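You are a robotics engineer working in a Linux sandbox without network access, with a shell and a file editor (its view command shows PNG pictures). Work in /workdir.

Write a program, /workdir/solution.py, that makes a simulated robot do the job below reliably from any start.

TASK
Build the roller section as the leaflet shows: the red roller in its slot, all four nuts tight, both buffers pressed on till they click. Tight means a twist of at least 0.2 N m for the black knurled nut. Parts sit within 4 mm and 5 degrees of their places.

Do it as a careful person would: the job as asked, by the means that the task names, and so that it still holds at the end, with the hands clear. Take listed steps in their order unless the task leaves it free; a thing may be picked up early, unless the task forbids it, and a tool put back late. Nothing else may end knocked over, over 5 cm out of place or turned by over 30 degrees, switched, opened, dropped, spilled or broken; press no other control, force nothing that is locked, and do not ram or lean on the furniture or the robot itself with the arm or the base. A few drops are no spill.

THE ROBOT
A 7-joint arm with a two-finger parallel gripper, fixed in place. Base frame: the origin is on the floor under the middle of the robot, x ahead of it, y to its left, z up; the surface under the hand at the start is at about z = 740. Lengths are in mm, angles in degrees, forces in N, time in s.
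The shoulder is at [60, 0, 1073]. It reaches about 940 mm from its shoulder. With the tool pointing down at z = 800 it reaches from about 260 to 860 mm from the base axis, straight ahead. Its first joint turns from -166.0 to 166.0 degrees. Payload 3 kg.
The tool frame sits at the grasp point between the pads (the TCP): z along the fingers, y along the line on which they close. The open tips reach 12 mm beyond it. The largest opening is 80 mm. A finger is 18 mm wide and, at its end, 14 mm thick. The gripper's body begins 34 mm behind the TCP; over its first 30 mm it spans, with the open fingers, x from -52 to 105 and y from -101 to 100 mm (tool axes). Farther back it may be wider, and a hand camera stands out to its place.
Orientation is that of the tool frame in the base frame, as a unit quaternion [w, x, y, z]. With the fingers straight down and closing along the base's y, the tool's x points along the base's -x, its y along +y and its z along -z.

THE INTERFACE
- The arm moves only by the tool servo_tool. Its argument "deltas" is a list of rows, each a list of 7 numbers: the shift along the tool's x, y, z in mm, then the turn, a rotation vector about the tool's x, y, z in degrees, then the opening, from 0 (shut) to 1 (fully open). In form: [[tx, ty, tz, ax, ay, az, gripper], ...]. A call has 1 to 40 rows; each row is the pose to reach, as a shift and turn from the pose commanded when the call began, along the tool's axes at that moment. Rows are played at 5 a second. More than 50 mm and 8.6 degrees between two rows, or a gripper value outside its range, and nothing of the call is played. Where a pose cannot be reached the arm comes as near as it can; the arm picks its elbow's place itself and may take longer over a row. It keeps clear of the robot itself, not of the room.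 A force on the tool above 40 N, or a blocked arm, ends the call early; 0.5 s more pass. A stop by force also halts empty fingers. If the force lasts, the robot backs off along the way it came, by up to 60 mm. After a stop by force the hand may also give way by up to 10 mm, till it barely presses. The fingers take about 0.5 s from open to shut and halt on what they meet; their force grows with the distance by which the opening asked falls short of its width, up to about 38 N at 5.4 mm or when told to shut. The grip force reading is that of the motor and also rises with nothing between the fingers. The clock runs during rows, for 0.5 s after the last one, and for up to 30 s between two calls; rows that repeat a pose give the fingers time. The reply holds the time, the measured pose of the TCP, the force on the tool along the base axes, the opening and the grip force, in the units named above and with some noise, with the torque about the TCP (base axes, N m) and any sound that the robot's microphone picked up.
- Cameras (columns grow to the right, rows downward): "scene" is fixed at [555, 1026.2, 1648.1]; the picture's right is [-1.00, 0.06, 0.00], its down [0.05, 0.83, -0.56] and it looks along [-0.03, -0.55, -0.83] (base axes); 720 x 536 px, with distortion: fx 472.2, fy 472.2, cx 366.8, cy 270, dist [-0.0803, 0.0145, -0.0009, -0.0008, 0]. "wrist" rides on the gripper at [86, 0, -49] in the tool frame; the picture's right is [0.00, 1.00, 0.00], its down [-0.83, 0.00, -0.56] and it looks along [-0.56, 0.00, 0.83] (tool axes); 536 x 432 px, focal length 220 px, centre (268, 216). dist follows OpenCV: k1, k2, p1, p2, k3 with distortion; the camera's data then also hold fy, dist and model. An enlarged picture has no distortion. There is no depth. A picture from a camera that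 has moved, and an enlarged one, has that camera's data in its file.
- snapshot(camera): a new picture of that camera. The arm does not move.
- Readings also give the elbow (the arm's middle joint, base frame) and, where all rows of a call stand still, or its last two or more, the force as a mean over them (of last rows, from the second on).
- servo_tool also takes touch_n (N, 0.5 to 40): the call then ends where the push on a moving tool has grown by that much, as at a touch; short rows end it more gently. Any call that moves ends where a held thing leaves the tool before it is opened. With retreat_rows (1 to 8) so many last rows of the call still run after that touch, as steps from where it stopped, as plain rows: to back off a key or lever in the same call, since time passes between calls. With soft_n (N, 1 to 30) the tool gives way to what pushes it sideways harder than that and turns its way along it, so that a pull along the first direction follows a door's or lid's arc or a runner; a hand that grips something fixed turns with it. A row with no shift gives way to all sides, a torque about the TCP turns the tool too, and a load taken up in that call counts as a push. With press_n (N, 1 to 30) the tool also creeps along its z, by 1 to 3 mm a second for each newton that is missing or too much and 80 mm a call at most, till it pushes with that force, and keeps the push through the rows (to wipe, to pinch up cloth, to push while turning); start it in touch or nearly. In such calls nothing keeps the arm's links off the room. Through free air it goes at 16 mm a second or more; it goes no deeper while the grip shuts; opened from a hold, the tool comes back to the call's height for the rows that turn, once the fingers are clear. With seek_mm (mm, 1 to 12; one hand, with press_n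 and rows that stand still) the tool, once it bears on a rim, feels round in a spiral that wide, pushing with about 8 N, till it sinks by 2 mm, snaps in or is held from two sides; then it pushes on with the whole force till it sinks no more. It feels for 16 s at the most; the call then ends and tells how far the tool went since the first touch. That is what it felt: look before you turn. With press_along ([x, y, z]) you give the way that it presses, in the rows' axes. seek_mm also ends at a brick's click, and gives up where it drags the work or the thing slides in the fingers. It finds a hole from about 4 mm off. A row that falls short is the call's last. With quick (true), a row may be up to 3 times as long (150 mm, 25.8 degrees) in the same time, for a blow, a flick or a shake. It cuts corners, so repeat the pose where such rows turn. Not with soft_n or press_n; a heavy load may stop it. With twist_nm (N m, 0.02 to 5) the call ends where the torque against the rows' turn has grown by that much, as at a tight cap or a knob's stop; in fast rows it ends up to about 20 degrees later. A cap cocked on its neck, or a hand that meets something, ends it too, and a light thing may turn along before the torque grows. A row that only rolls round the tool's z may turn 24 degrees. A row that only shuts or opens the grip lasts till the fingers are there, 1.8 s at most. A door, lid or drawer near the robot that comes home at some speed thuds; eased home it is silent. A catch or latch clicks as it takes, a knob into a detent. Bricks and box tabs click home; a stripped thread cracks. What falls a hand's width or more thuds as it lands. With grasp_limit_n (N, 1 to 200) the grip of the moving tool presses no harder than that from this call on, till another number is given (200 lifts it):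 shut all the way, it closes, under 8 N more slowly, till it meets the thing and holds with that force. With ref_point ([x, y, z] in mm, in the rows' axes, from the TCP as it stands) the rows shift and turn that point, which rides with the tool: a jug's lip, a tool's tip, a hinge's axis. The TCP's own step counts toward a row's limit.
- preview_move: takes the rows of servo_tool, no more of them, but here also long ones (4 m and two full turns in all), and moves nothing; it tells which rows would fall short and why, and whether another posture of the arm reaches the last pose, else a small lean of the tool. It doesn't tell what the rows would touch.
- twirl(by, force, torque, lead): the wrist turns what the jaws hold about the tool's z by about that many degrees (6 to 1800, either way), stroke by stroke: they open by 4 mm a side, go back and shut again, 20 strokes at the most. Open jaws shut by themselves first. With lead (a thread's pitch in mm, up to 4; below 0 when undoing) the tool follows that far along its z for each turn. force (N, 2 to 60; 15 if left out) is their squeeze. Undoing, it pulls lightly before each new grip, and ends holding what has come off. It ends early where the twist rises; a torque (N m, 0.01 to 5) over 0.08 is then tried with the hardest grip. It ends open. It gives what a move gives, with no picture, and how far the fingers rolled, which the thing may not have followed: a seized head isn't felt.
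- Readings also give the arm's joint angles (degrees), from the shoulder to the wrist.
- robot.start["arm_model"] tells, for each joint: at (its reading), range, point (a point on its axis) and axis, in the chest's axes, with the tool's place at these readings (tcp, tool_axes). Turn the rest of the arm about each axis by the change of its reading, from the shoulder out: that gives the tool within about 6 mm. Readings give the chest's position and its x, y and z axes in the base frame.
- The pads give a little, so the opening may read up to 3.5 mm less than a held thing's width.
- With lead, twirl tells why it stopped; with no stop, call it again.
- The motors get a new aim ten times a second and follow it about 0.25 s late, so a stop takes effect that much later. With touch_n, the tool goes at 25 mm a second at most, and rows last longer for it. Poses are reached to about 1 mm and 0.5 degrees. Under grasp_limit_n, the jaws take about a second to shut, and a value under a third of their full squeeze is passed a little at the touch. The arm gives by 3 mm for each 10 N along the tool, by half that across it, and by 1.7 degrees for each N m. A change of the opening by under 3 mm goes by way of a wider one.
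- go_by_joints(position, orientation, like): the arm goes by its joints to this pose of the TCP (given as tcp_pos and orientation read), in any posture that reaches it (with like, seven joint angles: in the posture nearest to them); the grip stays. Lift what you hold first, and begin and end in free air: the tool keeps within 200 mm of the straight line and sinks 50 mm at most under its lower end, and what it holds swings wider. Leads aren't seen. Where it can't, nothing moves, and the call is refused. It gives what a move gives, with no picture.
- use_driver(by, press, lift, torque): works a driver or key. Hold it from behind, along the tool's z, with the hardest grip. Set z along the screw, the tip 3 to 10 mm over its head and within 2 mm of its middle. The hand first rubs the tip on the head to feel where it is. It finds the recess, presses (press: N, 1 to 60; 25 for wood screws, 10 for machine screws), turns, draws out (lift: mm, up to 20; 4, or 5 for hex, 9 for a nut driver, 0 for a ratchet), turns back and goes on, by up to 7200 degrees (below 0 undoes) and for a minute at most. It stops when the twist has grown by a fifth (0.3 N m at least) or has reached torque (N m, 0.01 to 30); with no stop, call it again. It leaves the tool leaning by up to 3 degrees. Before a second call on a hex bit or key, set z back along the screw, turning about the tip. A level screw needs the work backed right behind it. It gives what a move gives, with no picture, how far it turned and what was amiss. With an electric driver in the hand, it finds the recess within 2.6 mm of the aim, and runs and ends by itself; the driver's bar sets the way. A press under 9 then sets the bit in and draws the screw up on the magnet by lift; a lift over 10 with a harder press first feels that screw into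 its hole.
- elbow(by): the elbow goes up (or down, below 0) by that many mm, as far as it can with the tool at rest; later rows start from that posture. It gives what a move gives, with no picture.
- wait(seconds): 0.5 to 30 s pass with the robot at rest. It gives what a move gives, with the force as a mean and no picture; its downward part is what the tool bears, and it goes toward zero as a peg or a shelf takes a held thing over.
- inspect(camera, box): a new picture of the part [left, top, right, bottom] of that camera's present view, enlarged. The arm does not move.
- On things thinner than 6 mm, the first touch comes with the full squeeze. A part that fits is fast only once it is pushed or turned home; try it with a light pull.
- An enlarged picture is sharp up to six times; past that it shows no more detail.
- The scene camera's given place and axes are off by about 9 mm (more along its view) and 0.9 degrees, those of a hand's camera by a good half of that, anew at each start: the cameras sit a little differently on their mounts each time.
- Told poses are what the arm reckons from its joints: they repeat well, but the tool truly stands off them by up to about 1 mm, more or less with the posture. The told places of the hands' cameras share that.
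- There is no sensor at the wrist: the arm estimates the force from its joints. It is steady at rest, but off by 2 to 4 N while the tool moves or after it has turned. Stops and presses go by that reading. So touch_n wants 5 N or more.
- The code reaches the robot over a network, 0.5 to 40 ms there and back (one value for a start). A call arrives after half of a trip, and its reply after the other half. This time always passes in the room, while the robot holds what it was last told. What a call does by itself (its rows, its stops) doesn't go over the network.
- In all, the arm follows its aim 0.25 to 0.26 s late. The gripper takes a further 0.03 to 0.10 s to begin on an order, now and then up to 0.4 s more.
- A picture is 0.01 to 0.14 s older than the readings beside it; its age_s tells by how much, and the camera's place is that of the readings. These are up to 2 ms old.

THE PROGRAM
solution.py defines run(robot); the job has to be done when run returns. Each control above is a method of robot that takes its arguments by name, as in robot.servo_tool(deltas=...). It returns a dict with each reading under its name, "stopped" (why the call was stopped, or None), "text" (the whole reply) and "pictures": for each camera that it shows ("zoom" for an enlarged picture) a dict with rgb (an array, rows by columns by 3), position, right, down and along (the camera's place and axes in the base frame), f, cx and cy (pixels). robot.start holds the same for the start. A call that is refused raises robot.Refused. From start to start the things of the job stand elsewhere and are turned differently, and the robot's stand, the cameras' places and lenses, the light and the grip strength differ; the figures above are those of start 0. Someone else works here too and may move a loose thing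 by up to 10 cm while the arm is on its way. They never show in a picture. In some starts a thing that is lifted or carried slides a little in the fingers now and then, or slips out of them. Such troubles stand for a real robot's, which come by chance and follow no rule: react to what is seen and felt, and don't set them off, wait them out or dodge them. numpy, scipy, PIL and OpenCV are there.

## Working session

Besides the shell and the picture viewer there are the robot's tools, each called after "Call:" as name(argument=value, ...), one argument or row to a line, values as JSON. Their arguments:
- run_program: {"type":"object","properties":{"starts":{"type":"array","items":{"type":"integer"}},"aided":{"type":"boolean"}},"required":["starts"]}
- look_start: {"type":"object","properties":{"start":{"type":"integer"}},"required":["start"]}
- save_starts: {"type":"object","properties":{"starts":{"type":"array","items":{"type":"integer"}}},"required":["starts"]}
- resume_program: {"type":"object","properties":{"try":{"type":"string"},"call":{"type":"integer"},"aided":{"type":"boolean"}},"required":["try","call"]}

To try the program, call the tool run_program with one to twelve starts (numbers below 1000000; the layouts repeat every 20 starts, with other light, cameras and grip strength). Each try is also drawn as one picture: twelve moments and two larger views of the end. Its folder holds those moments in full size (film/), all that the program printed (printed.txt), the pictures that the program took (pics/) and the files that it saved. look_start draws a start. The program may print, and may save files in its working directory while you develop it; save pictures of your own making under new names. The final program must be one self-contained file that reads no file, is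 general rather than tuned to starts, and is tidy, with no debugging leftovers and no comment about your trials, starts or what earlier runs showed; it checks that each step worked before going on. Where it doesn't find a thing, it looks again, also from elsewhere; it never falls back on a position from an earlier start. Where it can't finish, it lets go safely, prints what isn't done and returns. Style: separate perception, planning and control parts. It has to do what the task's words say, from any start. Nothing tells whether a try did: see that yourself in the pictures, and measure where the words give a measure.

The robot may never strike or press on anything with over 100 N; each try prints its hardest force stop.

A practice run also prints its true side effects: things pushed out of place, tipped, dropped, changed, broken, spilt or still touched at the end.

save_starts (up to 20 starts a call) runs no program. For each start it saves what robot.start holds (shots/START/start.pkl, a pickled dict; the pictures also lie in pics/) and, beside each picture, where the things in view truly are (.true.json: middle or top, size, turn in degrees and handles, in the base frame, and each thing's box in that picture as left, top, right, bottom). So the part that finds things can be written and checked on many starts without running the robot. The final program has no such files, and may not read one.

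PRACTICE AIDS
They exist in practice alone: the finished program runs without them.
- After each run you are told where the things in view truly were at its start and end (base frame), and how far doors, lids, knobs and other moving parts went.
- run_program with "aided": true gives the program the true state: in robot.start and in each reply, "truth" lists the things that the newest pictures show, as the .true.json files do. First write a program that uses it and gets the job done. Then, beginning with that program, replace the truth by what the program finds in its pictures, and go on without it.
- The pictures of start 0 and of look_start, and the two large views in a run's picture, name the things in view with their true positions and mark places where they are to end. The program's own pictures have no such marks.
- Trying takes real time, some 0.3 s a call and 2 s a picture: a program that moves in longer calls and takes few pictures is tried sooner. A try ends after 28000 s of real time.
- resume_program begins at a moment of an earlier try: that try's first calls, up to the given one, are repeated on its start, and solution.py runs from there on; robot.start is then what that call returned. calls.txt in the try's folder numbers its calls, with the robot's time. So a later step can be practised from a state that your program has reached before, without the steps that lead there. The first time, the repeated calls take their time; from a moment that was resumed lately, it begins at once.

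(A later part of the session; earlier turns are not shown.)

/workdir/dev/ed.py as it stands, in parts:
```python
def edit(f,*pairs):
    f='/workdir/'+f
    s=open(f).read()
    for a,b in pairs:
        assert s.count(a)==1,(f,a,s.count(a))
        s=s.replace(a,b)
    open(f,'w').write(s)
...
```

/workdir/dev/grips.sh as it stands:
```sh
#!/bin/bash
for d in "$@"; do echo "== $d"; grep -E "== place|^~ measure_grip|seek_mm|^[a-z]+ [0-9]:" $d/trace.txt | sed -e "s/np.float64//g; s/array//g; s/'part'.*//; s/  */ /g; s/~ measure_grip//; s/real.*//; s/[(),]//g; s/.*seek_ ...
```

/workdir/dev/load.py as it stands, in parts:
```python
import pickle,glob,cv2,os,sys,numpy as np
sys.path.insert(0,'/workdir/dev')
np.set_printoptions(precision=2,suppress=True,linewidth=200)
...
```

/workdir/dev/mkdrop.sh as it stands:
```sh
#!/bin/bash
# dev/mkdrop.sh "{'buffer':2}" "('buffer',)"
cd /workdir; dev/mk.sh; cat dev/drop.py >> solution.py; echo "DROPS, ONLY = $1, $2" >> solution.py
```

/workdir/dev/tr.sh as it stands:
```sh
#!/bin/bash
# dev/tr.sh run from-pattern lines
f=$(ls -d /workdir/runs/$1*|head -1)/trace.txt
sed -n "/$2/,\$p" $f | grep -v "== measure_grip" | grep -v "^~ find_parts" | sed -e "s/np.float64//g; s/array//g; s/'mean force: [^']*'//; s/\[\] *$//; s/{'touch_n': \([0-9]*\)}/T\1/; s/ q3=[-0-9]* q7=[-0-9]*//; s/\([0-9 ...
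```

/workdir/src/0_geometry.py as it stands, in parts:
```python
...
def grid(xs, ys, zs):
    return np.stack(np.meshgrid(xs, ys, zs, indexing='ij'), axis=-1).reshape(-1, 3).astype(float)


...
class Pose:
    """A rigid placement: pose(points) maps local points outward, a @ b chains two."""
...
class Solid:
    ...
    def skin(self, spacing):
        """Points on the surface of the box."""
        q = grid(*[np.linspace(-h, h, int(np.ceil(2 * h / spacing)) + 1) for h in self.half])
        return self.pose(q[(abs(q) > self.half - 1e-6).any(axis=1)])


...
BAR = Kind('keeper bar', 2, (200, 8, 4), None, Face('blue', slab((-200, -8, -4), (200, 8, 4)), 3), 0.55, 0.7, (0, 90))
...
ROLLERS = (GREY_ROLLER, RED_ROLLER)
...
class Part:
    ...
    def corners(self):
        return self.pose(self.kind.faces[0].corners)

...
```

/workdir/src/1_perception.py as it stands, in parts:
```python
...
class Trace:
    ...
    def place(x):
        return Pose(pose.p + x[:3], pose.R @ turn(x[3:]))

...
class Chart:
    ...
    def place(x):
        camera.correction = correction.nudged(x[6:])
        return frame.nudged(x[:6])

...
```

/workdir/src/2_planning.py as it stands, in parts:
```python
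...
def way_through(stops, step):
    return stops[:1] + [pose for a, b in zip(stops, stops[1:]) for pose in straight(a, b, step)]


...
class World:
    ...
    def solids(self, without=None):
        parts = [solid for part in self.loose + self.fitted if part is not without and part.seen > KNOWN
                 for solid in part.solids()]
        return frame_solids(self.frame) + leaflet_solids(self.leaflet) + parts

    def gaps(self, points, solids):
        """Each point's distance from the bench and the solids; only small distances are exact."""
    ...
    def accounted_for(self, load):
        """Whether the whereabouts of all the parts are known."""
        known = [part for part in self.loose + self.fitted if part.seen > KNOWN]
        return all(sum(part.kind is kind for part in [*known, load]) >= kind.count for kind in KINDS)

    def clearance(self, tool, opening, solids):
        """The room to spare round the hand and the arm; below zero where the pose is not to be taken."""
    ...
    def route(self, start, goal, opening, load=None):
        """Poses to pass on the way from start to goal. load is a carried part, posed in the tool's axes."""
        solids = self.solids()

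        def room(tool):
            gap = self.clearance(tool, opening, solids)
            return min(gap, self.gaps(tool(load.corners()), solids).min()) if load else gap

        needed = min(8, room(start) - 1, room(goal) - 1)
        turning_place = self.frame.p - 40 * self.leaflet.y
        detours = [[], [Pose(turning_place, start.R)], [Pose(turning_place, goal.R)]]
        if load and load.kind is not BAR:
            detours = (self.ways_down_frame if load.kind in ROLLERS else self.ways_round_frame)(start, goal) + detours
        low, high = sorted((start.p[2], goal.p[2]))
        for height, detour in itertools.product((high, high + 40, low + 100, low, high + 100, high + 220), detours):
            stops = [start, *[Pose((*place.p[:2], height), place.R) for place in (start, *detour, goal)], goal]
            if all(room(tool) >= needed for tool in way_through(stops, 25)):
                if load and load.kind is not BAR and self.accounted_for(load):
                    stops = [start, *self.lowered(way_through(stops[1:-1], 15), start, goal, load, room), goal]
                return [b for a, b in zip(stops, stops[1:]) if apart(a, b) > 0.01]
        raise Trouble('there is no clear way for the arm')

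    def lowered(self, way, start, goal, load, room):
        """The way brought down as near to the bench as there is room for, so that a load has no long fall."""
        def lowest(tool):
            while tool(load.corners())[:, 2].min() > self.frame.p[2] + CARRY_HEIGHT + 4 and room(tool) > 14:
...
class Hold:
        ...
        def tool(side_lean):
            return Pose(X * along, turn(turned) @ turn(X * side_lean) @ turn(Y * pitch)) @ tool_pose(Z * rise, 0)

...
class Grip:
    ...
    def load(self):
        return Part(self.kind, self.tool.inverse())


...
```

Call:
run_program(
  starts=[21,22,23,24,25,26,27,28],
)

```text
start 21: the program ran to its end; ended at 628 s after 225 calls; force stops 0; side effects: section roller on the floor; picture: runs/033_start21/film.png
truly, at the start (base frame, mm): grey drum roller middle [555.0, -428.0, 770.0], turned 90.0 degrees; grey drum roller middle [555.0, -292.0, 770.0], turned 90.0 degrees; grey drum roller middle [705.0, -464.0, 770.0], turned 90.0 degrees; red brake roller middle [555.0, -360.0, 770.0], turned 90.0 degrees; grey drum roller middle [705.0, -396.0, 770.0], turned 90.0 degrees; blue keeper bar middle [591.0, 23.0, 758.0], turned 87.0 degrees; blue keeper bar middle [535.0, 29.0, 758.0], turned 88.0 degrees; black knurled nut middle [754.0, 217.0, 753.0], turned 85.0 degrees; black knurled nut middle [729.0, 274.0, 753.0], turned 95.0 degrees; yellow end buffer middle [758.0, 325.0, 768.0], turned 81.0 degrees; black knurled nut middle [702.0, 206.0, 753.0], turned 91.0 degrees; black knurled nut middle [685.0, 260.0, 753.0], turned 90.0 degrees; yellow end buffer middle [692.0, 330.0, 768.0], turned 83.0 degrees; leaflet middle [392.0, -70.0, 873.0], turned 89.0 degrees
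truly, at the end (base frame, mm): grey drum roller middle [705.0, -85.0, 782.0], turned 90.0 degrees; grey drum roller middle [467.0, -1141.0, 764.0], turned 71.0 degrees; red brake roller middle [705.0, -21.0, 782.0], turned 90.0 degrees; grey drum roller middle [705.0, 43.0, 782.0], turned 90.0 degrees; blue keeper bar middle [591.0, 23.0, 758.0], turned 87.0 degrees; blue keeper bar middle [535.0, 29.0, 758.0], turned 88.0 degrees; black knurled nut middle [754.0, 217.0, 753.0], turned 85.0 degrees; black knurled nut middle [729.0, 274.0, 753.0], turned 95.0 degrees; yellow end buffer middle [758.0, 325.0, 768.0], turned 81.0 degrees; black knurled nut middle [702.0, 206.0, 753.0], turned 91.0 degrees; black knurled nut middle [685.0, 260.0, 753.0], turned 90.0 degrees; yellow end buffer middle [692.0, 330.0, 768.0], turned 83.0 degrees; leaflet middle [392.0, -70.0, 873.0], turned 89.0 degrees
DROP roller 1 at [ 705. -457.  818.]
roller 1: a move was stopped: harness
  found grey roller frame [-311.    0.   30.] axes up [0. 0. 1.] seen 0.78
DROP roller 2 at [ 554. -361.  844.]
roller 2: a move was stopped: harness
  found red roller frame [-275.  146.   29.] axes up [-0. -0.  1.] seen 0.96
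DROP roller 3 at [ 554. -428.  889.]
roller 3: a move was stopped: harness
  found grey roller frame [185.  -2.  33.] axes up [ 0.   -0.12  0.99] seen 0.59
roller 3: the hand has no room to take the grey roller
  found grey roller frame [-207.  150.   30.] axes up [-0. -0.  1.] seen 0.71
roller 4: the grey roller is not where it was
roller 4: no loose grey roller is in sight
roller 4: no loose grey roller is in sight
roller 4: no loose grey roller is in sight
roller 4: no loose grey roller is in sight
roller 4: no loose grey roller is in sight
Stopped: roller 4 could not be fitted. Not done: roller 4, roller 5.
real time 667.3876950740814

start 22: the program ran to its end; ended at 441 s after 226 calls; force stops 2, the hardest at 40 N; side effects: none; picture: runs/033_start22/film.png
truly, at the start (base frame, mm): grey drum roller middle [695.0, 90.0, 770.0], turned 135.0 degrees; grey drum roller middle [599.0, 186.0, 770.0], turned 135.0 degrees; grey drum roller middle [827.0, 170.0, 770.0], turned 135.0 degrees; red brake roller middle [647.0, 138.0, 770.0], turned 135.0 degrees; grey drum roller middle [779.0, 218.0, 770.0], turned 135.0 degrees; blue keeper bar middle [427.0, 415.0, 758.0], turned 130.0 degrees; blue keeper bar middle [393.0, 379.0, 758.0], turned 135.0 degrees; black knurled nut middle [381.0, 650.0, 753.0], turned 132.0 degrees; black knurled nut middle [354.0, 690.0, 753.0], turned 141.0 degrees; yellow end buffer middle [303.0, 749.0, 768.0], turned 134.0 degrees; black knurled nut middle [340.0, 629.0, 753.0], turned 135.0 degrees; black knurled nut middle [301.0, 668.0, 753.0], turned 135.0 degrees; yellow end buffer middle [253.0, 695.0, 768.0], turned 133.0 degrees; leaflet middle [333.0, 219.0, 873.0], turned 134.0 degrees
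truly, at the end (base frame, mm): grey drum roller middle [604.0, 393.0, 782.0], turned 135.0 degrees; grey drum roller middle [649.0, 348.0, 782.0], turned 135.0 degrees; grey drum roller middle [468.0, 529.0, 782.0], turned 135.0 degrees; red brake roller middle [513.0, 484.0, 782.0], turned 135.0 degrees; grey drum roller middle [558.0, 439.0, 782.0], turned -45.0 degrees; blue keeper bar middle [427.0, 415.0, 758.0], turned 130.0 degrees; blue keeper bar middle [393.0, 379.0, 758.0], turned 135.0 degrees; black knurled nut middle [381.0, 650.0, 753.0], turned 132.0 degrees; black knurled nut middle [354.0, 690.0, 753.0], turned 141.0 degrees; yellow end buffer middle [303.0, 749.0, 768.0], turned 134.0 degrees; black knurled nut middle [340.0, 629.0, 753.0], turned 135.0 degrees; black knurled nut middle [301.0, 668.0, 753.0], turned 135.0 degrees; yellow end buffer middle [253.0, 695.0, 768.0], turned 133.0 degrees; leaflet middle [333.0, 219.0, 873.0], turned 134.0 degrees
DROP roller 1 at [552. 445. 841.]
roller 1: a move was stopped: harness
  found grey roller frame [12.  0. 51.] axes up [-0. -0.  1.] seen 0.86
DROP roller 2 at [556. 374. 819.]
roller 2: a move was stopped: harness
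roller 2: a move was stopped: stopped in row 4: the force on the tool passed its limit at 40 N (the readings are from after the stop); the commanded pose is now the measured one
DROP roller 3 at [769. 229. 813.]
roller 3: a move was stopped: harness
  found grey roller frame [-379.    2.   32.] axes up [ 0. -0.  1.] seen 0.91
DROP roller 4 at [604. 394. 848.]
roller 4: a move was stopped: harness
  found grey roller frame [-64.   0.  42.] axes up [-0. -0.  1.] seen 0.98
DROP roller 5 at [743. 250. 812.]
roller 5: a move was stopped: harness
  found grey roller frame [-251.   -0.   25.] axes up [-0. -0.  1.] seen 0.73
The roller section is built.
real time 398.9467782974243

start 23: the program ran to its end; ended at 450 s after 224 calls; force stops 3, the hardest at 40 N; side effects: none; picture: runs/033_start23/film.png
truly, at the start (base frame, mm): grey drum roller middle [695.0, 90.0, 770.0], turned 135.0 degrees; grey drum roller middle [599.0, 186.0, 770.0], turned 135.0 degrees; grey drum roller middle [827.0, 170.0, 770.0], turned 135.0 degrees; red brake roller middle [647.0, 138.0, 770.0], turned 135.0 degrees; grey drum roller middle [779.0, 218.0, 770.0], turned 135.0 degrees; blue keeper bar middle [436.0, 429.0, 758.0], turned 135.0 degrees; blue keeper bar middle [387.0, 369.0, 758.0], turned 135.0 degrees; black knurled nut middle [383.0, 671.0, 753.0], turned 135.0 degrees; black knurled nut middle [359.0, 709.0, 753.0], turned 135.0 degrees; yellow end buffer middle [320.0, 747.0, 768.0], turned 132.0 degrees; black knurled nut middle [337.0, 612.0, 753.0], turned 137.0 degrees; black knurled nut middle [294.0, 684.0, 753.0], turned 136.0 degrees; yellow end buffer middle [273.0, 730.0, 768.0], turned 131.0 degrees; leaflet middle [297.0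, 271.0, 873.0], turned 134.0 degrees
truly, at the end (base frame, mm): grey drum roller middle [649.0, 348.0, 782.0], turned 135.0 degrees; grey drum roller middle [604.0, 393.0, 782.0], turned 135.0 degrees; grey drum roller middle [469.0, 529.0, 782.0], turned 135.0 degrees; red brake roller middle [514.0, 484.0, 782.0], turned 135.0 degrees; grey drum roller middle [559.0, 438.0, 782.0], turned 135.0 degrees; blue keeper bar middle [436.0, 429.0, 758.0], turned 135.0 degrees; blue keeper bar middle [387.0, 369.0, 758.0], turned 135.0 degrees; black knurled nut middle [383.0, 671.0, 753.0], turned 135.0 degrees; black knurled nut middle [359.0, 709.0, 753.0], turned 135.0 degrees; yellow end buffer middle [320.0, 747.0, 768.0], turned 132.0 degrees; black knurled nut middle [337.0, 612.0, 753.0], turned 137.0 degrees; black knurled nut middle [294.0, 684.0, 753.0], turned 136.0 degrees; yellow end buffer middle [273.0, 730.0, 768.0], turned 131.0 degrees; leaflet middle [297.0, 271.0, 873.0], turned 134.0 degrees
DROP roller 1 at [637. 360. 840.]
roller 1: a move was stopped: harness
  found grey roller frame [-128.   -1.   42.] axes up [ 0. -0.  1.] seen 0.93
DROP roller 2 at [551. 387. 818.]
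roller 2: a move was stopped: harness
roller 2: a move was stopped: stopped in row 4: the force on the tool passed its limit at 40 N (the readings are from after the stop); the commanded pose is now the measured one
DROP roller 3 at [663. 333. 848.]
roller 3: a move was stopped: harness
  found grey roller frame [-163.   -0.   51.] axes up [0. 0. 1.] seen 0.96
DROP roller 4 at [738. 224. 809.]
roller 4: a move was stopped: harness
  found grey roller frame [-207.  150.   30.] axes up [ 0. -0.  1.] seen 0.63
DROP roller 5 at [726. 211. 817.]
roller 5: a move was stopped: harness
  found grey roller frame [-280.   48.   33.] axes up [-0.   -0.25  0.97] seen 0.84
The roller section is built.
real time 410.63099551200867

start 24: the program ran to its end; ended at 580 s after 279 calls; force stops 0; side effects: none; picture: runs/033_start24/film.png
truly, at the start (base frame, mm): grey drum roller middle [695.0, 90.0, 770.0], turned 135.0 degrees; grey drum roller middle [599.0, 186.0, 770.0], turned 135.0 degrees; grey drum roller middle [827.0, 170.0, 770.0], turned 135.0 degrees; red brake roller middle [647.0, 138.0, 770.0], turned 135.0 degrees; grey drum roller middle [779.0, 218.0, 770.0], turned 135.0 degrees; blue keeper bar middle [417.0, 445.0, 758.0], turned 132.0 degrees; blue keeper bar middle [361.0, 390.0, 758.0], turned 132.0 degrees; black knurled nut middle [383.0, 671.0, 753.0], turned 135.0 degrees; black knurled nut middle [341.0, 695.0, 753.0], turned 124.0 degrees; yellow end buffer middle [320.0, 748.0, 768.0], turned 138.0 degrees; black knurled nut middle [355.0, 623.0, 753.0], turned 135.0 degrees; black knurled nut middle [301.0, 668.0, 753.0], turned 135.0 degrees; yellow end buffer middle [272.0, 717.0, 768.0], turned 136.0 degrees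; leaflet middle [340.0, 220.0, 873.0], turned 135.0 degrees
truly, at the end (base frame, mm): grey drum roller middle [649.0, 348.0, 782.0], turned -45.0 degrees; grey drum roller middle [604.0, 394.0, 782.0], turned 135.0 degrees; grey drum roller middle [559.0, 439.0, 782.0], turned 135.0 degrees; red brake roller middle [513.0, 484.0, 782.0], turned 135.0 degrees; grey drum roller middle [468.0, 529.0, 782.0], turned 135.0 degrees; blue keeper bar middle [417.0, 445.0, 758.0], turned 132.0 degrees; blue keeper bar middle [361.0, 390.0, 758.0], turned 132.0 degrees; black knurled nut middle [383.0, 671.0, 753.0], turned 135.0 degrees; black knurled nut middle [341.0, 695.0, 753.0], turned 124.0 degrees; yellow end buffer middle [320.0, 748.0, 768.0], turned 138.0 degrees; black knurled nut middle [355.0, 623.0, 753.0], turned 135.0 degrees; black knurled nut middle [301.0, 668.0, 753.0], turned 135.0 degrees; yellow end buffer middle [272.0, 717.0, 768.0], turned 136.0 degrees; leaflet middle [340.0, 220.0, 873.0], turned 135.0 degrees
DROP roller 1 at [769. 228. 813.]
roller 1: a move was stopped: harness
  found grey roller frame [-328.    0.   36.] axes up [ 0. -0.  1.] seen 0.79
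DROP roller 2 at [647. 138. 831.]
roller 2: a move was stopped: harness
  found red roller frame [-275.  150.   31.] axes up [ 0. -0.  1.] seen 0.96
DROP roller 3 at [558. 439. 849.]
roller 3: a move was stopped: harness
  found grey roller frame [-171.    1.   51.] axes up [-0. -0.  1.] seen 0.86
DROP roller 4 at [605. 189. 848.]
roller 4: a move was stopped: harness
  found grey roller frame [-207.  150.   31.] axes up [-0. -0.  1.] seen 0.68
DROP roller 5 at [746. 251. 812.]
roller 5: a move was stopped: harness
  found grey roller frame [-208.    1.   31.] axes up [-0. -0.  1.] seen 0.92
roller 5: the grey roller is not where it was
  found grey roller frame [-208.    1.   31.] axes up [0. 0. 1.] seen 0.93
roller 5: the grey roller is not where it was
  found grey roller frame [-208.    1.   31.] axes up [0. 0. 1.] seen 0.90
The roller section is built.
real time 534.4531071186066

start 25: the program ran to its end; ended at 485 s after 238 calls; force stops 0; side effects: none; picture: runs/033_start25/film.png
truly, at the start (base frame, mm): grey drum roller middle [695.0, 90.0, 770.0], turned 135.0 degrees; grey drum roller middle [599.0, 186.0, 770.0], turned 135.0 degrees; grey drum roller middle [827.0, 170.0, 770.0], turned 135.0 degrees; red brake roller middle [647.0, 138.0, 770.0], turned 135.0 degrees; grey drum roller middle [779.0, 218.0, 770.0], turned 135.0 degrees; blue keeper bar middle [436.0, 417.0, 758.0], turned 138.0 degrees; blue keeper bar middle [393.0, 373.0, 758.0], turned 135.0 degrees; black knurled nut middle [383.0, 671.0, 753.0], turned 135.0 degrees; black knurled nut middle [337.0, 727.0, 753.0], turned 131.0 degrees; yellow end buffer middle [289.0, 743.0, 768.0], turned 131.0 degrees; black knurled nut middle [340.0, 629.0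, 753.0], turned 135.0 degrees; black knurled nut middle [301.0, 668.0, 753.0], turned 135.0 degrees; yellow end buffer middle [274.0, 700.0, 768.0], turned 139.0 degrees; leaflet middle [340.0, 220.0, 873.0], turned 135.0 degrees
truly, at the end (base frame, mm): grey drum roller middle [649.0, 347.0, 782.0], turned 135.0 degrees; grey drum roller middle [604.0, 393.0, 782.0], turned 135.0 degrees; grey drum roller middle [559.0, 439.0, 782.0], turned 135.0 degrees; red brake roller middle [513.0, 483.0, 782.0], turned 135.0 degrees; grey drum roller middle [469.0, 529.0, 782.0], turned 135.0 degrees; blue keeper bar middle [436.0, 417.0, 758.0], turned 138.0 degrees; blue keeper bar middle [393.0, 373.0, 758.0], turned 135.0 degrees; black knurled nut middle [383.0, 671.0, 753.0], turned 135.0 degrees; black knurled nut middle [337.0, 727.0, 753.0], turned 131.0 degrees; yellow end buffer middle [289.0, 743.0, 768.0], turned 131.0 degrees; black knurled nut middle [340.0, 629.0, 753.0], turned 135.0 degrees; black knurled nut middle [301.0, 668.0, 753.0], turned 135.0 degrees; yellow end buffer middle [274.0, 700.0, 768.0], turned 139.0 degrees; leaflet middle [340.0, 220.0, 873.0], turned 135.0 degrees
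DROP roller 1 at [468. 529. 847.]
roller 1: the grey roller has left the fingers
  found grey roller frame [128.   0.  44.] axes up [-0. -0.  1.] seen 0.90
DROP roller 2 at [551. 387. 819.]
roller 2: a move was stopped: harness
roller 2: a move was stopped: stopped in row 30: the held thing left the tool; the commanded pose is now the measured one
  found red roller frame [-207.   -0.   31.] axes up [-0. -0.  1.] seen 0.97
DROP roller 3 at [703. 295. 856.]
roller 3: a move was stopped: harness
  found grey roller frame [-217.    1.   32.] axes up [ 0. -0.  1.] seen 0.85
DROP roller 4 at [665. 333. 848.]
roller 4: a move was stopped: harness
  found grey roller frame [-161.    0.   51.] axes up [ 0. -0.  1.] seen 0.95
DROP roller 5 at [745. 248. 812.]
roller 5: a move was stopped: harness
  found grey roller frame [-249.    8.   24.] axes up [ 0. -0.  1.] seen 0.66
The roller section is built.
real time 449.5794720649719

start 26: the program ran to its end; ended at 509 s after 256 calls; force stops 0; side effects: none; picture: runs/033_start26/film.png
truly, at the start (base frame, mm): grey drum roller middle [695.0, 90.0, 770.0], turned 135.0 degrees; grey drum roller middle [599.0, 186.0, 770.0], turned 135.0 degrees; grey drum roller middle [827.0, 170.0, 770.0], turned 135.0 degrees; red brake roller middle [647.0, 138.0, 770.0], turned 135.0 degrees; grey drum roller middle [779.0, 218.0, 770.0], turned 135.0 degrees; blue keeper bar middle [430.0, 416.0, 758.0], turned 135.0 degrees; blue keeper bar middle [391.0, 377.0, 758.0], turned 135.0 degrees; black knurled nut middle [386.0, 687.0, 753.0], turned 133.0 degrees; black knurled nut middle [332.0, 723.0, 753.0], turned 133.0 degrees; yellow end buffer middle [290.0, 757.0, 768.0], turned 135.0 degrees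; black knurled nut middle [357.0, 629.0, 753.0], turned 130.0 degrees; black knurled nut middle [315.0, 651.0, 753.0], turned 145.0 degrees; yellow end buffer middle [258.0, 693.0, 768.0], turned 149.0 degrees; leaflet middle [304.0, 253.0, 873.0], turned 137.0 degrees
truly, at the end (base frame, mm): grey drum roller middle [650.0, 348.0, 782.0], turned 135.0 degrees; grey drum roller middle [604.0, 393.0, 782.0], turned 135.0 degrees; grey drum roller middle [559.0, 438.0, 782.0], turned 135.0 degrees; red brake roller middle [513.0, 484.0, 782.0], turned 135.0 degrees; grey drum roller middle [468.0, 529.0, 782.0], turned 135.0 degrees; blue keeper bar middle [430.0, 416.0, 758.0], turned 135.0 degrees; blue keeper bar middle [391.0, 377.0, 758.0], turned 135.0 degrees; black knurled nut middle [386.0, 687.0, 753.0], turned 133.0 degrees; black knurled nut middle [332.0, 723.0, 753.0], turned 133.0 degrees; yellow end buffer middle [290.0, 757.0, 768.0], turned 135.0 degrees; black knurled nut middle [357.0, 629.0, 753.0], turned 130.0 degrees; black knurled nut middle [315.0, 651.0, 753.0], turned 145.0 degrees; yellow end buffer middle [258.0, 693.0, 768.0], turned 149.0 degrees; leaflet middle [304.0, 253.0, 873.0], turned 137.0 degrees
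DROP roller 1 at [726. 269. 834.]
roller 1: a move was stopped: harness
  found grey roller frame [-248.    1.   25.] axes up [ 0. -0.  1.] seen 0.60
DROP roller 2 at [637. 165. 844.]
roller 2: a move was stopped: harness
  found red roller frame [-275.  144.   31.] axes up [0. 0. 1.] seen 0.96
DROP roller 3 at [579. 417. 840.]
roller 3: a move was stopped: harness
  found grey roller frame [-45.   1.  51.] axes up [-0. -0.  1.] seen 0.88
DROP roller 4 at [685. 311. 849.]
roller 4: a move was stopped: harness
  found grey roller frame [-378.   43.   31.] axes up [0.   0.16 0.99] seen 0.80
DROP roller 5 at [727. 270. 833.]
roller 5: a move was stopped: harness
  found grey roller frame [-249.   -0.   23.] axes up [0. 0. 1.] seen 0.71
roller 5: a move was stopped: stopped in row 13: the held thing left the tool; the commanded pose is now the measured one
  found grey roller frame [-150.   -0.   50.] axes up [-0. -0.  1.] seen 0.92
The roller section is built.
real time 452.28207755088806

start 27: the program ran to its end; ended at 470 s after 237 calls; force stops 1, the hardest at 40 N; side effects: none; picture: runs/033_start27/film.png
truly, at the start (base frame, mm): grey drum roller middle [555.0, -428.0, 770.0], turned 90.0 degrees; grey drum roller middle [555.0, -292.0, 770.0], turned 90.0 degrees; grey drum roller middle [705.0, -464.0, 770.0], turned 90.0 degrees; red brake roller middle [555.0, -360.0, 770.0], turned 90.0 degrees; grey drum roller middle [705.0, -396.0, 770.0], turned 90.0 degrees; blue keeper bar middle [589.0, -9.0, 758.0], turned 90.0 degrees; blue keeper bar middle [513.0, 21.0, 744.0], turned 91.0 degrees; black knurled nut middle [728.0, 214.0, 753.0], turned 95.0 degrees; black knurled nut middle [745.0, 260.0, 753.0], turned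 90.0 degrees; yellow end buffer middle [759.0, 325.0, 768.0], turned 90.0 degrees; black knurled nut middle [685.0, 204.0, 753.0], turned 90.0 degrees; black knurled nut middle [685.0, 260.0, 753.0], turned 90.0 degrees; yellow end buffer middle [698.0, 306.0, 768.0], turned 112.0 degrees; leaflet middle [388.0, -67.0, 873.0], turned 90.0 degrees
truly, at the end (base frame, mm): grey drum roller middle [706.0, -149.0, 782.0], turned 90.0 degrees; grey drum roller middle [705.0, -213.0, 782.0], turned 90.0 degrees; grey drum roller middle [705.0, -85.0, 782.0], turned -90.0 degrees; red brake roller middle [705.0, -21.0, 782.0], turned -90.0 degrees; grey drum roller middle [705.0, 43.0, 782.0], turned 90.0 degrees; blue keeper bar middle [589.0, -9.0, 758.0], turned 90.0 degrees; blue keeper bar middle [513.0, 21.0, 744.0], turned 91.0 degrees; black knurled nut middle [728.0, 214.0, 753.0], turned 95.0 degrees; black knurled nut middle [745.0, 260.0, 753.0], turned 90.0 degrees; yellow end buffer middle [759.0, 325.0, 768.0], turned 90.0 degrees; black knurled nut middle [685.0, 204.0, 753.0], turned 90.0 degrees; black knurled nut middle [685.0, 260.0, 753.0], turned 90.0 degrees; yellow end buffer middle [698.0, 306.0, 768.0], turned 112.0 degrees; leaflet middle [388.0, -67.0, 873.0], turned 90.0 degrees
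DROP roller 1 at [705. -31. 840.]
roller 1: a move was stopped: harness
  found grey roller frame [46. -0. 51.] axes up [ 0. -0.  1.] seen 0.88
DROP roller 2 at [ 590. -279.  848.]
roller 2: a move was stopped: harness
  found red roller frame [-264.  109.   34.] axes up [-0.04  0.3   0.95] seen 0.91
DROP roller 3 at [ 704. -370.  808.]
roller 3: a move was stopped: harness
  found grey roller frame [-379.    1.   29.] axes up [0. 0. 1.] seen 0.93
DROP roller 4 at [ 705. -347.  813.]
roller 4: a move was stopped: harness
  found grey roller frame [-250.    0.   22.] axes up [ 0. -0.  1.] seen 0.76
DROP roller 5 at [ 705. -254.  849.]
roller 5: a move was stopped: harness
  found grey roller frame [-174.    0.   49.] axes up [0. 0. 1.] seen 0.92
The roller section is built.
real time 439.2227222919464

start 28: the program ran to its end; ended at 467 s after 235 calls; force stops 0; side effects: none; picture: runs/033_start28/film.png
truly, at the start (base frame, mm): grey drum roller middle [695.0, 90.0, 770.0], turned 135.0 degrees; grey drum roller middle [599.0, 186.0, 770.0], turned 135.0 degrees; grey drum roller middle [827.0, 170.0, 770.0], turned 135.0 degrees; red brake roller middle [647.0, 138.0, 770.0], turned 135.0 degrees; grey drum roller middle [779.0, 218.0, 770.0], turned 135.0 degrees; blue keeper bar middle [422.0, 417.0, 758.0], turned 132.0 degrees; blue keeper bar middle [392.0, 369.0, 758.0], turned 136.0 degrees; black knurled nut middle [368.0, 661.0, 753.0], turned 129.0 degrees; black knurled nut middle [343.0, 711.0, 753.0], turned 135.0 degrees; yellow end buffer middle [297.0, 729.0, 768.0], turned 138.0 degrees; black knurled nut middle [336.0, 613.0, 753.0], turned 129.0 degrees; black knurled nut middle [315.0, 679.0, 753.0], turned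 137.0 degrees; yellow end buffer middle [261.0, 708.0, 768.0], turned 135.0 degrees; leaflet middle [297.0, 258.0, 873.0], turned 134.0 degrees
truly, at the end (base frame, mm): grey drum roller middle [649.0, 348.0, 782.0], turned -45.0 degrees; grey drum roller middle [604.0, 393.0, 782.0], turned 135.0 degrees; grey drum roller middle [469.0, 529.0, 782.0], turned -45.0 degrees; red brake roller middle [513.0, 484.0, 782.0], turned -45.0 degrees; grey drum roller middle [559.0, 439.0, 782.0], turned -45.0 degrees; blue keeper bar middle [422.0, 417.0, 758.0], turned 132.0 degrees; blue keeper bar middle [392.0, 369.0, 758.0], turned 136.0 degrees; black knurled nut middle [368.0, 661.0, 753.0], turned 129.0 degrees; black knurled nut middle [343.0, 711.0, 753.0], turned 135.0 degrees; yellow end buffer middle [297.0, 729.0, 768.0], turned 138.0 degrees; black knurled nut middle [336.0, 613.0, 753.0], turned 129.0 degrees; black knurled nut middle [315.0, 679.0, 753.0], turned 137.0 degrees; yellow end buffer middle [261.0, 708.0, 768.0], turned 135.0 degrees; leaflet middle [297.0, 258.0, 873.0], turned 134.0 degrees
DROP roller 1 at [764. 233. 849.]
roller 1: a move was stopped: harness
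  found grey roller frame [-217.    1.   30.] axes up [-0.  0.  1.] seen 0.78
DROP roller 2 at [621. 207. 849.]
roller 2: a move was stopped: harness
  found red roller frame [-263.  105.   32.] axes up [ 0.   -0.26  0.96] seen 0.95
DROP roller 3 at [695. 302. 856.]
roller 3: a move was stopped: harness
  found grey roller frame [-249.   -1.   25.] axes up [-0.  0.  1.] seen 0.77
DROP roller 4 at [730. 197. 812.]
roller 4: a move was stopped: harness
  found grey roller frame [-207.  150.   30.] axes up [-0.  0.  1.] seen 0.73
DROP roller 5 at [698. 299. 848.]
roller 5: a move was stopped: harness
  found grey roller frame [-250.   13.   25.] axes up [ 0. -0.  1.] seen 0.66
The roller section is built.
real time 429.4097616672516
```

```bash
cd /workdir && for s in 22 23 27; do echo == $s; grep -n -B5 -A3 "passed its limit" runs/033_start$s/trace.txt | sed -e "s/np.float64//g; s/array//g; s/'mean force: [^']*'//; s/\[\] *$//; s/{'touch_n': \([0-9]*\)}/T\1/; s/ q3=[-0-9]* q7=[-0-9]*//; s/\([0-9]\.[0-9][0-9]\)[0-9]*/\1/g; s/  */ /g" | cut -c1-190; done; dev/tr.sh 033_start21 "DROP roller 3" 40
```

```text
== 22
118-~ last look [0.36 0.08 0.59]
119- #78 servo n=9 T7 p=[646.8, 138.9, 788.3] F=[-1.7, 1.5, 0.2] M=0.01 w=80.0 t=148.5 
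120- #79 servo n=3 {'grasp_limit_n': 200} p=[646.7, 139.0, 788.4] F=[-1.1, 1.2, -1.2] M=-0.02 w=72.8 t=149.8 
121- #80 servo n=6 p=[646.5, 139.5, 813.6] F=[-0.7, -0.2, -5.1] M=-0.25 w=72.8 t=151.5 
122-~ == place roller 2 real 147
123: #81 servo n=19 p=[557.6, 368.3, 827.2] F=[-1.4, 1.7, -0.1] M=-0.08 w=80.0 t=157.6 ['stops so far: 1, the hardest at 40 N', 'stopped in row 19: the force on the tool passed its limit at 
124-DROP roller 2 at [556. 374. 819.]
125- #82 servo n=3 p=[558.5, 367.9, 827.6] F=[-0.6, 2.2, 1.2] M=-0.16 w=73.1 t=158.9 [, 'stops so far: 1, the hardest at 40 N']
126-roller 2: a move was stopped: harness
127-~ == recover real 154
128- #83 servo n=3 {'grasp_limit_n': 200} p=[558.5, 367.9, 827.6] F=[-0.5, 2.3, 1.2] M=-0.16 w=73.1 t=160.1 [, 'stops so far: 1, the hardest at 40 N']
129- #84 servo n=8 T25 p=[558.5, 367.2, 869.7] F=[0.1, -2.2, -2.8] M=-0.15 w=73.1 t=162.7 ['stops so far: 1, the hardest at 40 N']
130-~ == place roller 2 real 156
131: #85 servo n=40 p=[575.8, 357.7, 827.6] F=[-0.5, -0.9, 1.6] M=0.15 w=73.1 t=166.1 ['stops so far: 2, the hardest at 40 N', 'stopped in row 4: the force on the tool passed its limit at 40
132:roller 2: a move was stopped: stopped in row 4: the force on the tool passed its limit at 40 N (the readings are from after the stop); the commanded pose is now the measured one
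133-~ == recover real 162
134- #86 servo n=3 {'grasp_limit_n': 200} p=[575.8, 357.6, 827.7] F=[0.1, -0.3, 1.3] M=0.17 w=73.1 t=167.2 [, 'stops so far: 2, the hardest at 40 N']
135- #87 servo n=8 T25 p=[575.6, 357.7, 869.9] F=[-0.1, -0.6, -1.8] M=-0.22 w=73.1 t=169.8 ['stops so far: 2, the hardest at 40 N']
== 23
118-~ last look [ 0.1 -0. 0.22]
119- #78 servo n=9 T7 p=[647.1, 137.9, 789.2] F=[0.6, 0.2, -0.1] M=0.07 w=79.9 t=149.2 
120- #79 servo n=3 {'grasp_limit_n': 200} p=[647.2, 137.9, 789.2] F=[0.9, -0.3, -1.1] M=0.1 w=73.1 t=150.5 
121- #80 servo n=6 p=[646.7, 137.9, 814.3] F=[0.7, 1.0, -4.3] M=0.03 w=73.1 t=152.2 
122-~ == place roller 2 real 149
123: #81 servo n=20 p=[557.9, 370.1, 827.6] F=[0.4, -0.3, -2.0] M=-0.1 w=79.9 t=158.4 ['stops so far: 1, the hardest at 40 N', 'stopped in row 20: the force on the tool passed its limit at 4
124-DROP roller 2 at [551. 387. 818.]
125- #82 servo n=3 p=[557.7, 370.4, 827.7] F=[0.1, -0.9, -2.7] M=-0.07 w=73.4 t=159.8 [, 'stops so far: 1, the hardest at 40 N']
126-roller 2: a move was stopped: harness
127-~ == recover real 154
128- #83 servo n=3 {'grasp_limit_n': 200} p=[557.7, 370.4, 827.7] F=[-0.1, -0.9, -2.6] M=-0.08 w=73.4 t=160.9 [, 'stops so far: 1, the hardest at 40 N']
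129- #84 servo n=8 T25 p=[557.9, 369.9, 870.1] F=[0.8, 0.1, -0.5] M=0.11 w=73.4 t=163.5 ['stops so far: 1, the hardest at 40 N']
130-~ == place roller 2 real 156
131: #85 servo n=40 p=[574.5, 359.3, 827.4] F=[-1.5, 1.0, 1.8] M=0.16 w=73.4 t=166.8 ['stops so far: 2, the hardest at 40 N', 'stopped in row 4: the force on the tool passed its limit at 40 
132:roller 2: a move was stopped: stopped in row 4: the force on the tool passed its limit at 40 N (the readings are from after the stop); the commanded pose is now the measured one
133-~ == recover real 159
134- #86 servo n=3 {'grasp_limit_n': 200} p=[574.5, 359.3, 827.4] F=[-1.1, 1.1, 1.5] M=0.16 w=73.4 t=167.9 [, 'stops so far: 2, the hardest at 40 N']
135- #87 servo n=8 T25 p=[574.2, 359.2, 870.0] F=[1.1, -1.1, -3.7] M=0.05 w=73.4 t=170.5 ['stops so far: 2, the hardest at 40 N']
--
231- #150 servo n=3 {'grasp_limit_n': 200} p=[695.5, 89.8, 788.4] F=[1.6, 0.2, -0.2] M=0.04 w=73.1 t=296.1 [, 'stops so far: 2, the hardest at 40 N']
232- #151 servo n=6 p=[695.8, 89.4, 813.3] F=[0.1, 1.4, -2.1] M=-0.07 w=73.1 t=297.8 ['stops so far: 2, the hardest at 40 N']
233-~ == place roller 4 real 291
234- #152 servo n=12 p=[742.4, 237.5, 808.6] F=[0.3, 1.0, -1.3] M=0.14 w=79.9 t=305.8 ['stops so far: 2, the hardest at 40 N']
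235-DROP roller 4 at [738. 224. 809.]
236: #153 servo n=3 p=[743.0, 238.2, 812.4] F=[0.6, 0.3, -1.4] M=0.11 w=0.0 t=307.0 [, 'stops so far: 3, the hardest at 40 N', 'stopped in row 2: the force on the tool passed its limit at 40
237-roller 4: a move was stopped: harness
238-~ == recover real 300
239- #154 servo n=3 {'grasp_limit_n': 200} p=[743.1, 238.1, 812.4] F=[0.3, 0.1, -2.3] M=0.1 w=0.0 t=308.1 [, 'stops so far: 3, the hardest at 40 N']
== 27
362- #220 servo n=6 p=[709.2, -236.5, 874.0] F=[0.2, 0.5, 0.9] M=0.1 w=80.0 t=443.1 
363- #221 elbow n=0 {'by': 7.91} p=[709.3, -236.5, 873.9] F=[-0.1, 0.6, 1.2] M=0.17 w=80.0 t=444.0 
364- #222 servo n=6 T10 p=[707.1, -249.3, 830.6] F=[0.7, -0.6, -0.6] M=-0.04 w=80.0 t=446.7 
365-~ last look [-0.01 -0.01 -0.04]
366- #224 servo n=10 T7 p=[706.3, -254.9, 808.3] F=[-1.7, 1.0, 3.7] M=0.07 w=79.8 t=449.3 
367: #225 servo n=3 {'grasp_limit_n': 200} p=[706.5, -255.4, 808.4] F=[0.1, 0.5, 0.4] M=-0.01 w=72.8 t=450.0 [, 'stops so far: 1, the hardest at 40 N', 'stopped in row 1: the force on the to
368- #226 servo n=6 p=[706.7, -255.4, 833.6] F=[-0.3, 0.6, -3.0] M=-0.14 w=72.8 t=451.7 ['stops so far: 1, the hardest at 40 N']
369-~ == place roller 5 real 430
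370- #227 servo n=7 p=[704.7, -212.7, 849.3] F=[-0.5, 0.4, -1.3] M=-0.08 w=73.0 t=453.8 ['stops so far: 1, the hardest at 40 N']
DROP roller 3 at [ 554. -428. 889.]
 #127 servo n=3 p=[560.2, -424.7, 889.1] F=[-1.0, 0.4, 0.1] M=-0.04 w=0.0 t=267.1 [, 'heard: thud']
roller 3: a move was stopped: harness
~ == recover real 307
 #128 servo n=3 {'grasp_limit_n': 200} p=[560.2, -424.6, 889.0] F=[-1.2, 0.2, 0.3] M=-0.06 w=0.0 t=268.2 
~ state 128
~ == fetch roller 3 real 308
~ == survey real 308
 #129 servo n=19 p=[714.7, -86.6, 1079.6] F=[1.8, 3.2, 0.5] M=-0.12 w=0.0 t=272.6 
 #131 servo n=10 p=[725.4, -345.3, 1079.1] F=[1.3, 2.4, 1.8] M=-0.13 w=0.0 t=275.1 
 #133 servo n=17 p=[655.4, 211.6, 1079.4] F=[1.1, 3.5, 2.7] M=-0.05 w=0.0 t=279.1 
~ find_leaflet (([488.87, -70.63, 743.4 ]), (88.85)) (1.5s)
~ grey roller [ 554.21 -292.25 769.15] x[-0.01 1. -0. ] z[0.01 0. 1. ] seen 0.83
~ grey roller [690.72 93.32 780.38] x[-0.06 1. -0. ] z[-0.01 0. 1. ] seen 0.52 (33.9s)
~ keeper bar [590.18 22.74 757.45] x[-0.04 -1. 0. ] z[ 0.03 -0. 1. ] seen 0.93
~ keeper bar [534.1 28.69 757.29] x[-0.03 -1. 0. ] z[-0.05 0. 1. ] seen 0.85 (4.1s)
~ nut [685.07 259.26 753.55] x[ 0. 0.99 -0.14] z[-0.05 0.14 0.99] seen 1.00
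~ nut [729.19 273.72 753.5 ] x[ 0. 0.99 -0.16] z[-0.03 0.16 0.99] seen 1.00
~ nut [702.12 204.93 753.34] x[ 0. 1. -0.1] z[-0.08 0.1 0.99] seen 0.98
~ nut [754.17 216.06 753.59] x[ 0. 0.99 -0.14] z[-0.05 0.14 0.99] seen 0.97 (3.2s)
~ buffer [692.4 329.75 767.6 ] x[0. 1. 0.03] z[ 0.01 -0.03 1. ] seen 0.99
~ buffer [757.89 324.29 767.77] x[0. 1. 0.01] z[-0.02 -0.01 1. ] seen 0.99 (4.8s)
~ plan_pick tool [689.75 93.25 798.86] yaw/lean ((273.61), ([ 0.19, -2.99, 0. ])) open 80.0 w 74 (0.2s)
 #136 servo n=21 p=[770.8, 91.6, 894.3] F=[1.6, 2.9, -0.1] M=0.08 w=79.8 t=308.9 
 #138 servo n=6 p=[680.7, 94.0, 894.9] F=[0.8, -0.1, 0.3] M=-0.12 w=79.8 t=310.7 
~ measure grey roller [706.27 99.99 773.06] x[0.08 1. 0. ] z[-0.12 0.01 0.99] seen 0.59 (1.6s)
 found grey roller frame [185. -2. 33.] axes up [ 0. -0.12 0.99] seen 0.59
~ plan_pick None (0.4s)
roller 3: the hand has no room to take the grey roller
~ == recover real 378
 #140 servo n=3 {'grasp_limit_n': 200} p=[680.8, 93.9, 895.0] F=[0.8, -0.8, 0.8] M=-0.1 w=79.8 t=313.6 
~ state 140
~ == fetch roller 3 real 378
~ == survey real 378
 #141 servo n=25 p=[614.3, -272.6, 1080.2] F=[-4.9, -4.2, -4.5] M=-0.08 w=79.8 t=319.1 
 #143 servo n=15 p=[576.8, 212.1, 1079.8] F=[-2.8, -2.4, -2.4] M=-0.21 w=79.8 t=322.7 
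 #145 servo n=10 p=[556.3, -25.3, 1080.0] F=[-3.1, -2.5, -3.0] M=0.06 w=79.8 t=325.2 
~ find_leaflet (([488.92, -72.4 , 740.87]), (88.86)) (1.6s)
~ grey roller [ 554.61 -292.16 770.65] x[ 0.01 1. -0. ] z[0.01 0. 1. ] seen 0.76 (26.0s)
~ keeper bar [534.3 28.29 758.59] x[-0.03 -1. 0. ] z[-0.01 0. 1. ] seen 0.97
```

```bash
cd /workdir && cat dev/ed.py && cat > /tmp/e1.py <<'E'
import sys; sys.path.insert(0,'/workdir/dev')
from ed import *
edit('/workdir/src/0_geometry.py',
('''        """Points on the surface of the box."""
        q = grid(*[np.linspace(-h, h, int(np.ceil(2 * h / spacing)) + 1) for h in self.half])
        return self.pose(q[(abs(q) > self.half - 1e-6).any(axis=1)])
''','''        """Points all over the surface."""
        q = grid(*[np.linspace(-h, h, int(np.ceil(2 * h / spacing)) + 1) for h in self.half])
        q = q[(abs(q) > self.half - 1e-6).any(axis=1)]
        if self.round_axis is not None:
            across, radius = np.arange(3) != self.round_axis, self.half[self.round_axis - 1]
            q[:, across] *= radius / np.maximum(np.linalg.norm(q[:, across], axis=1, keepdims=True), radius)
        return self.pose(q)
'''))
edit('/workdir/src/2_planning.py',
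('''        solids = self.solids()

        def room(tool):
            gap = self.clearance(tool, opening, solids)
            return min(gap, self.gaps(tool(load.corners()), solids).min()) if load else gap
''','''        solids, skin = self.solids(), load and np.vstack([solid.skin(6) for solid in load.solids()])

        def room(tool):
            gap = self.clearance(tool, opening, solids)
            return min(gap, self.gaps(tool(skin), solids).min()) if load else gap
'''),
('''        detours = [[], [Pose(turning_place, start.R)], [Pose(turning_place, goal.R)]]
        if load and load.kind is not BAR:
            detours = (self.ways_down_frame if load.kind in ROLLERS else self.ways_round_frame)(start, goal) + detours
        low, high = sorted((start.p[2], goal.p[2]))
        for height, detour in itertools.product((high, high + 40, low + 100, low, high + 100, high + 220), detours):
            stops = [start, *[Pose((*place.p[:2], height), place.R) for place in (start, *detour, goal)], goal]
            if all(room(tool) >= needed for tool in way_through(stops, 25)):
                if load and load.kind is not BAR and self.accounted_for(load):
''','''        low, high = sorted((start.p[2], goal.p[2]))
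        ways = list(itertools.product((high, high + 40, low + 100, low, high + 100, high + 220),
                                      ([], [Pose(turning_place, start.R)], [Pose(turning_place, goal.R)])))
        may_roll = load and load.kind is not BAR
        if may_roll:
            detours = (self.ways_down_frame if load.kind in ROLLERS else self.ways_round_frame)(start, goal)
            ways[:0] = itertools.product((high, high + 15, high + 40), detours)
        for height, detour in ways:
            stops = [start, *[Pose((*place.p[:2], height), place.R) for place in (start, *detour, goal)], goal]
            if all(room(tool) >= needed for tool in way_through(stops, 25)):
                if may_roll and self.accounted_for(load):
'''))
E
python3 /tmp/e1.py && dev/mkdrop.sh "{'buffer':1}" "('buffer',)"
```

```text
def edit(f,*pairs):
    f='/workdir/'+f
    s=open(f).read()
    for a,b in pairs:
        assert s.count(a)==1,(f,a,s.count(a))
        s=s.replace(a,b)
    open(f,'w').write(s)
def between(f,a,b,new):
    f='/workdir/'+f
    s=open(f).read()
    assert s.count(a)==1,(a,s.count(a))
    i=s.index(a); j=s.index(b,i) if b else len(s)
    open(f,'w').write(s[:i]+new+s[j:])Traceback (most recent call last):
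  File "/tmp/e1.py", line 3, in <module>
    edit('/workdir/src/0_geometry.py',
    ~~~~^^^^^^^^^^^^^^^^^^^^^^^^^^^^^^
    ('''        """Points on the surface of the box."""
    ^^^^^^^^^^^^^^^^^^^^^^^^^^^^^^^^^^^^^^^^^^^^^^^^^^^
    ...<8 lines>...
            return self.pose(q)
            ^^^^^^^^^^^^^^^^^^^
    '''))
    ^^^^^
  File "/workdir/dev/ed.py", line 3, in edit
    s=open(f).read()
      ~~~~^^^
FileNotFoundError: [Errno 2] No such file or directory: '/workdir//workdir/src/0_geometry.py'
```

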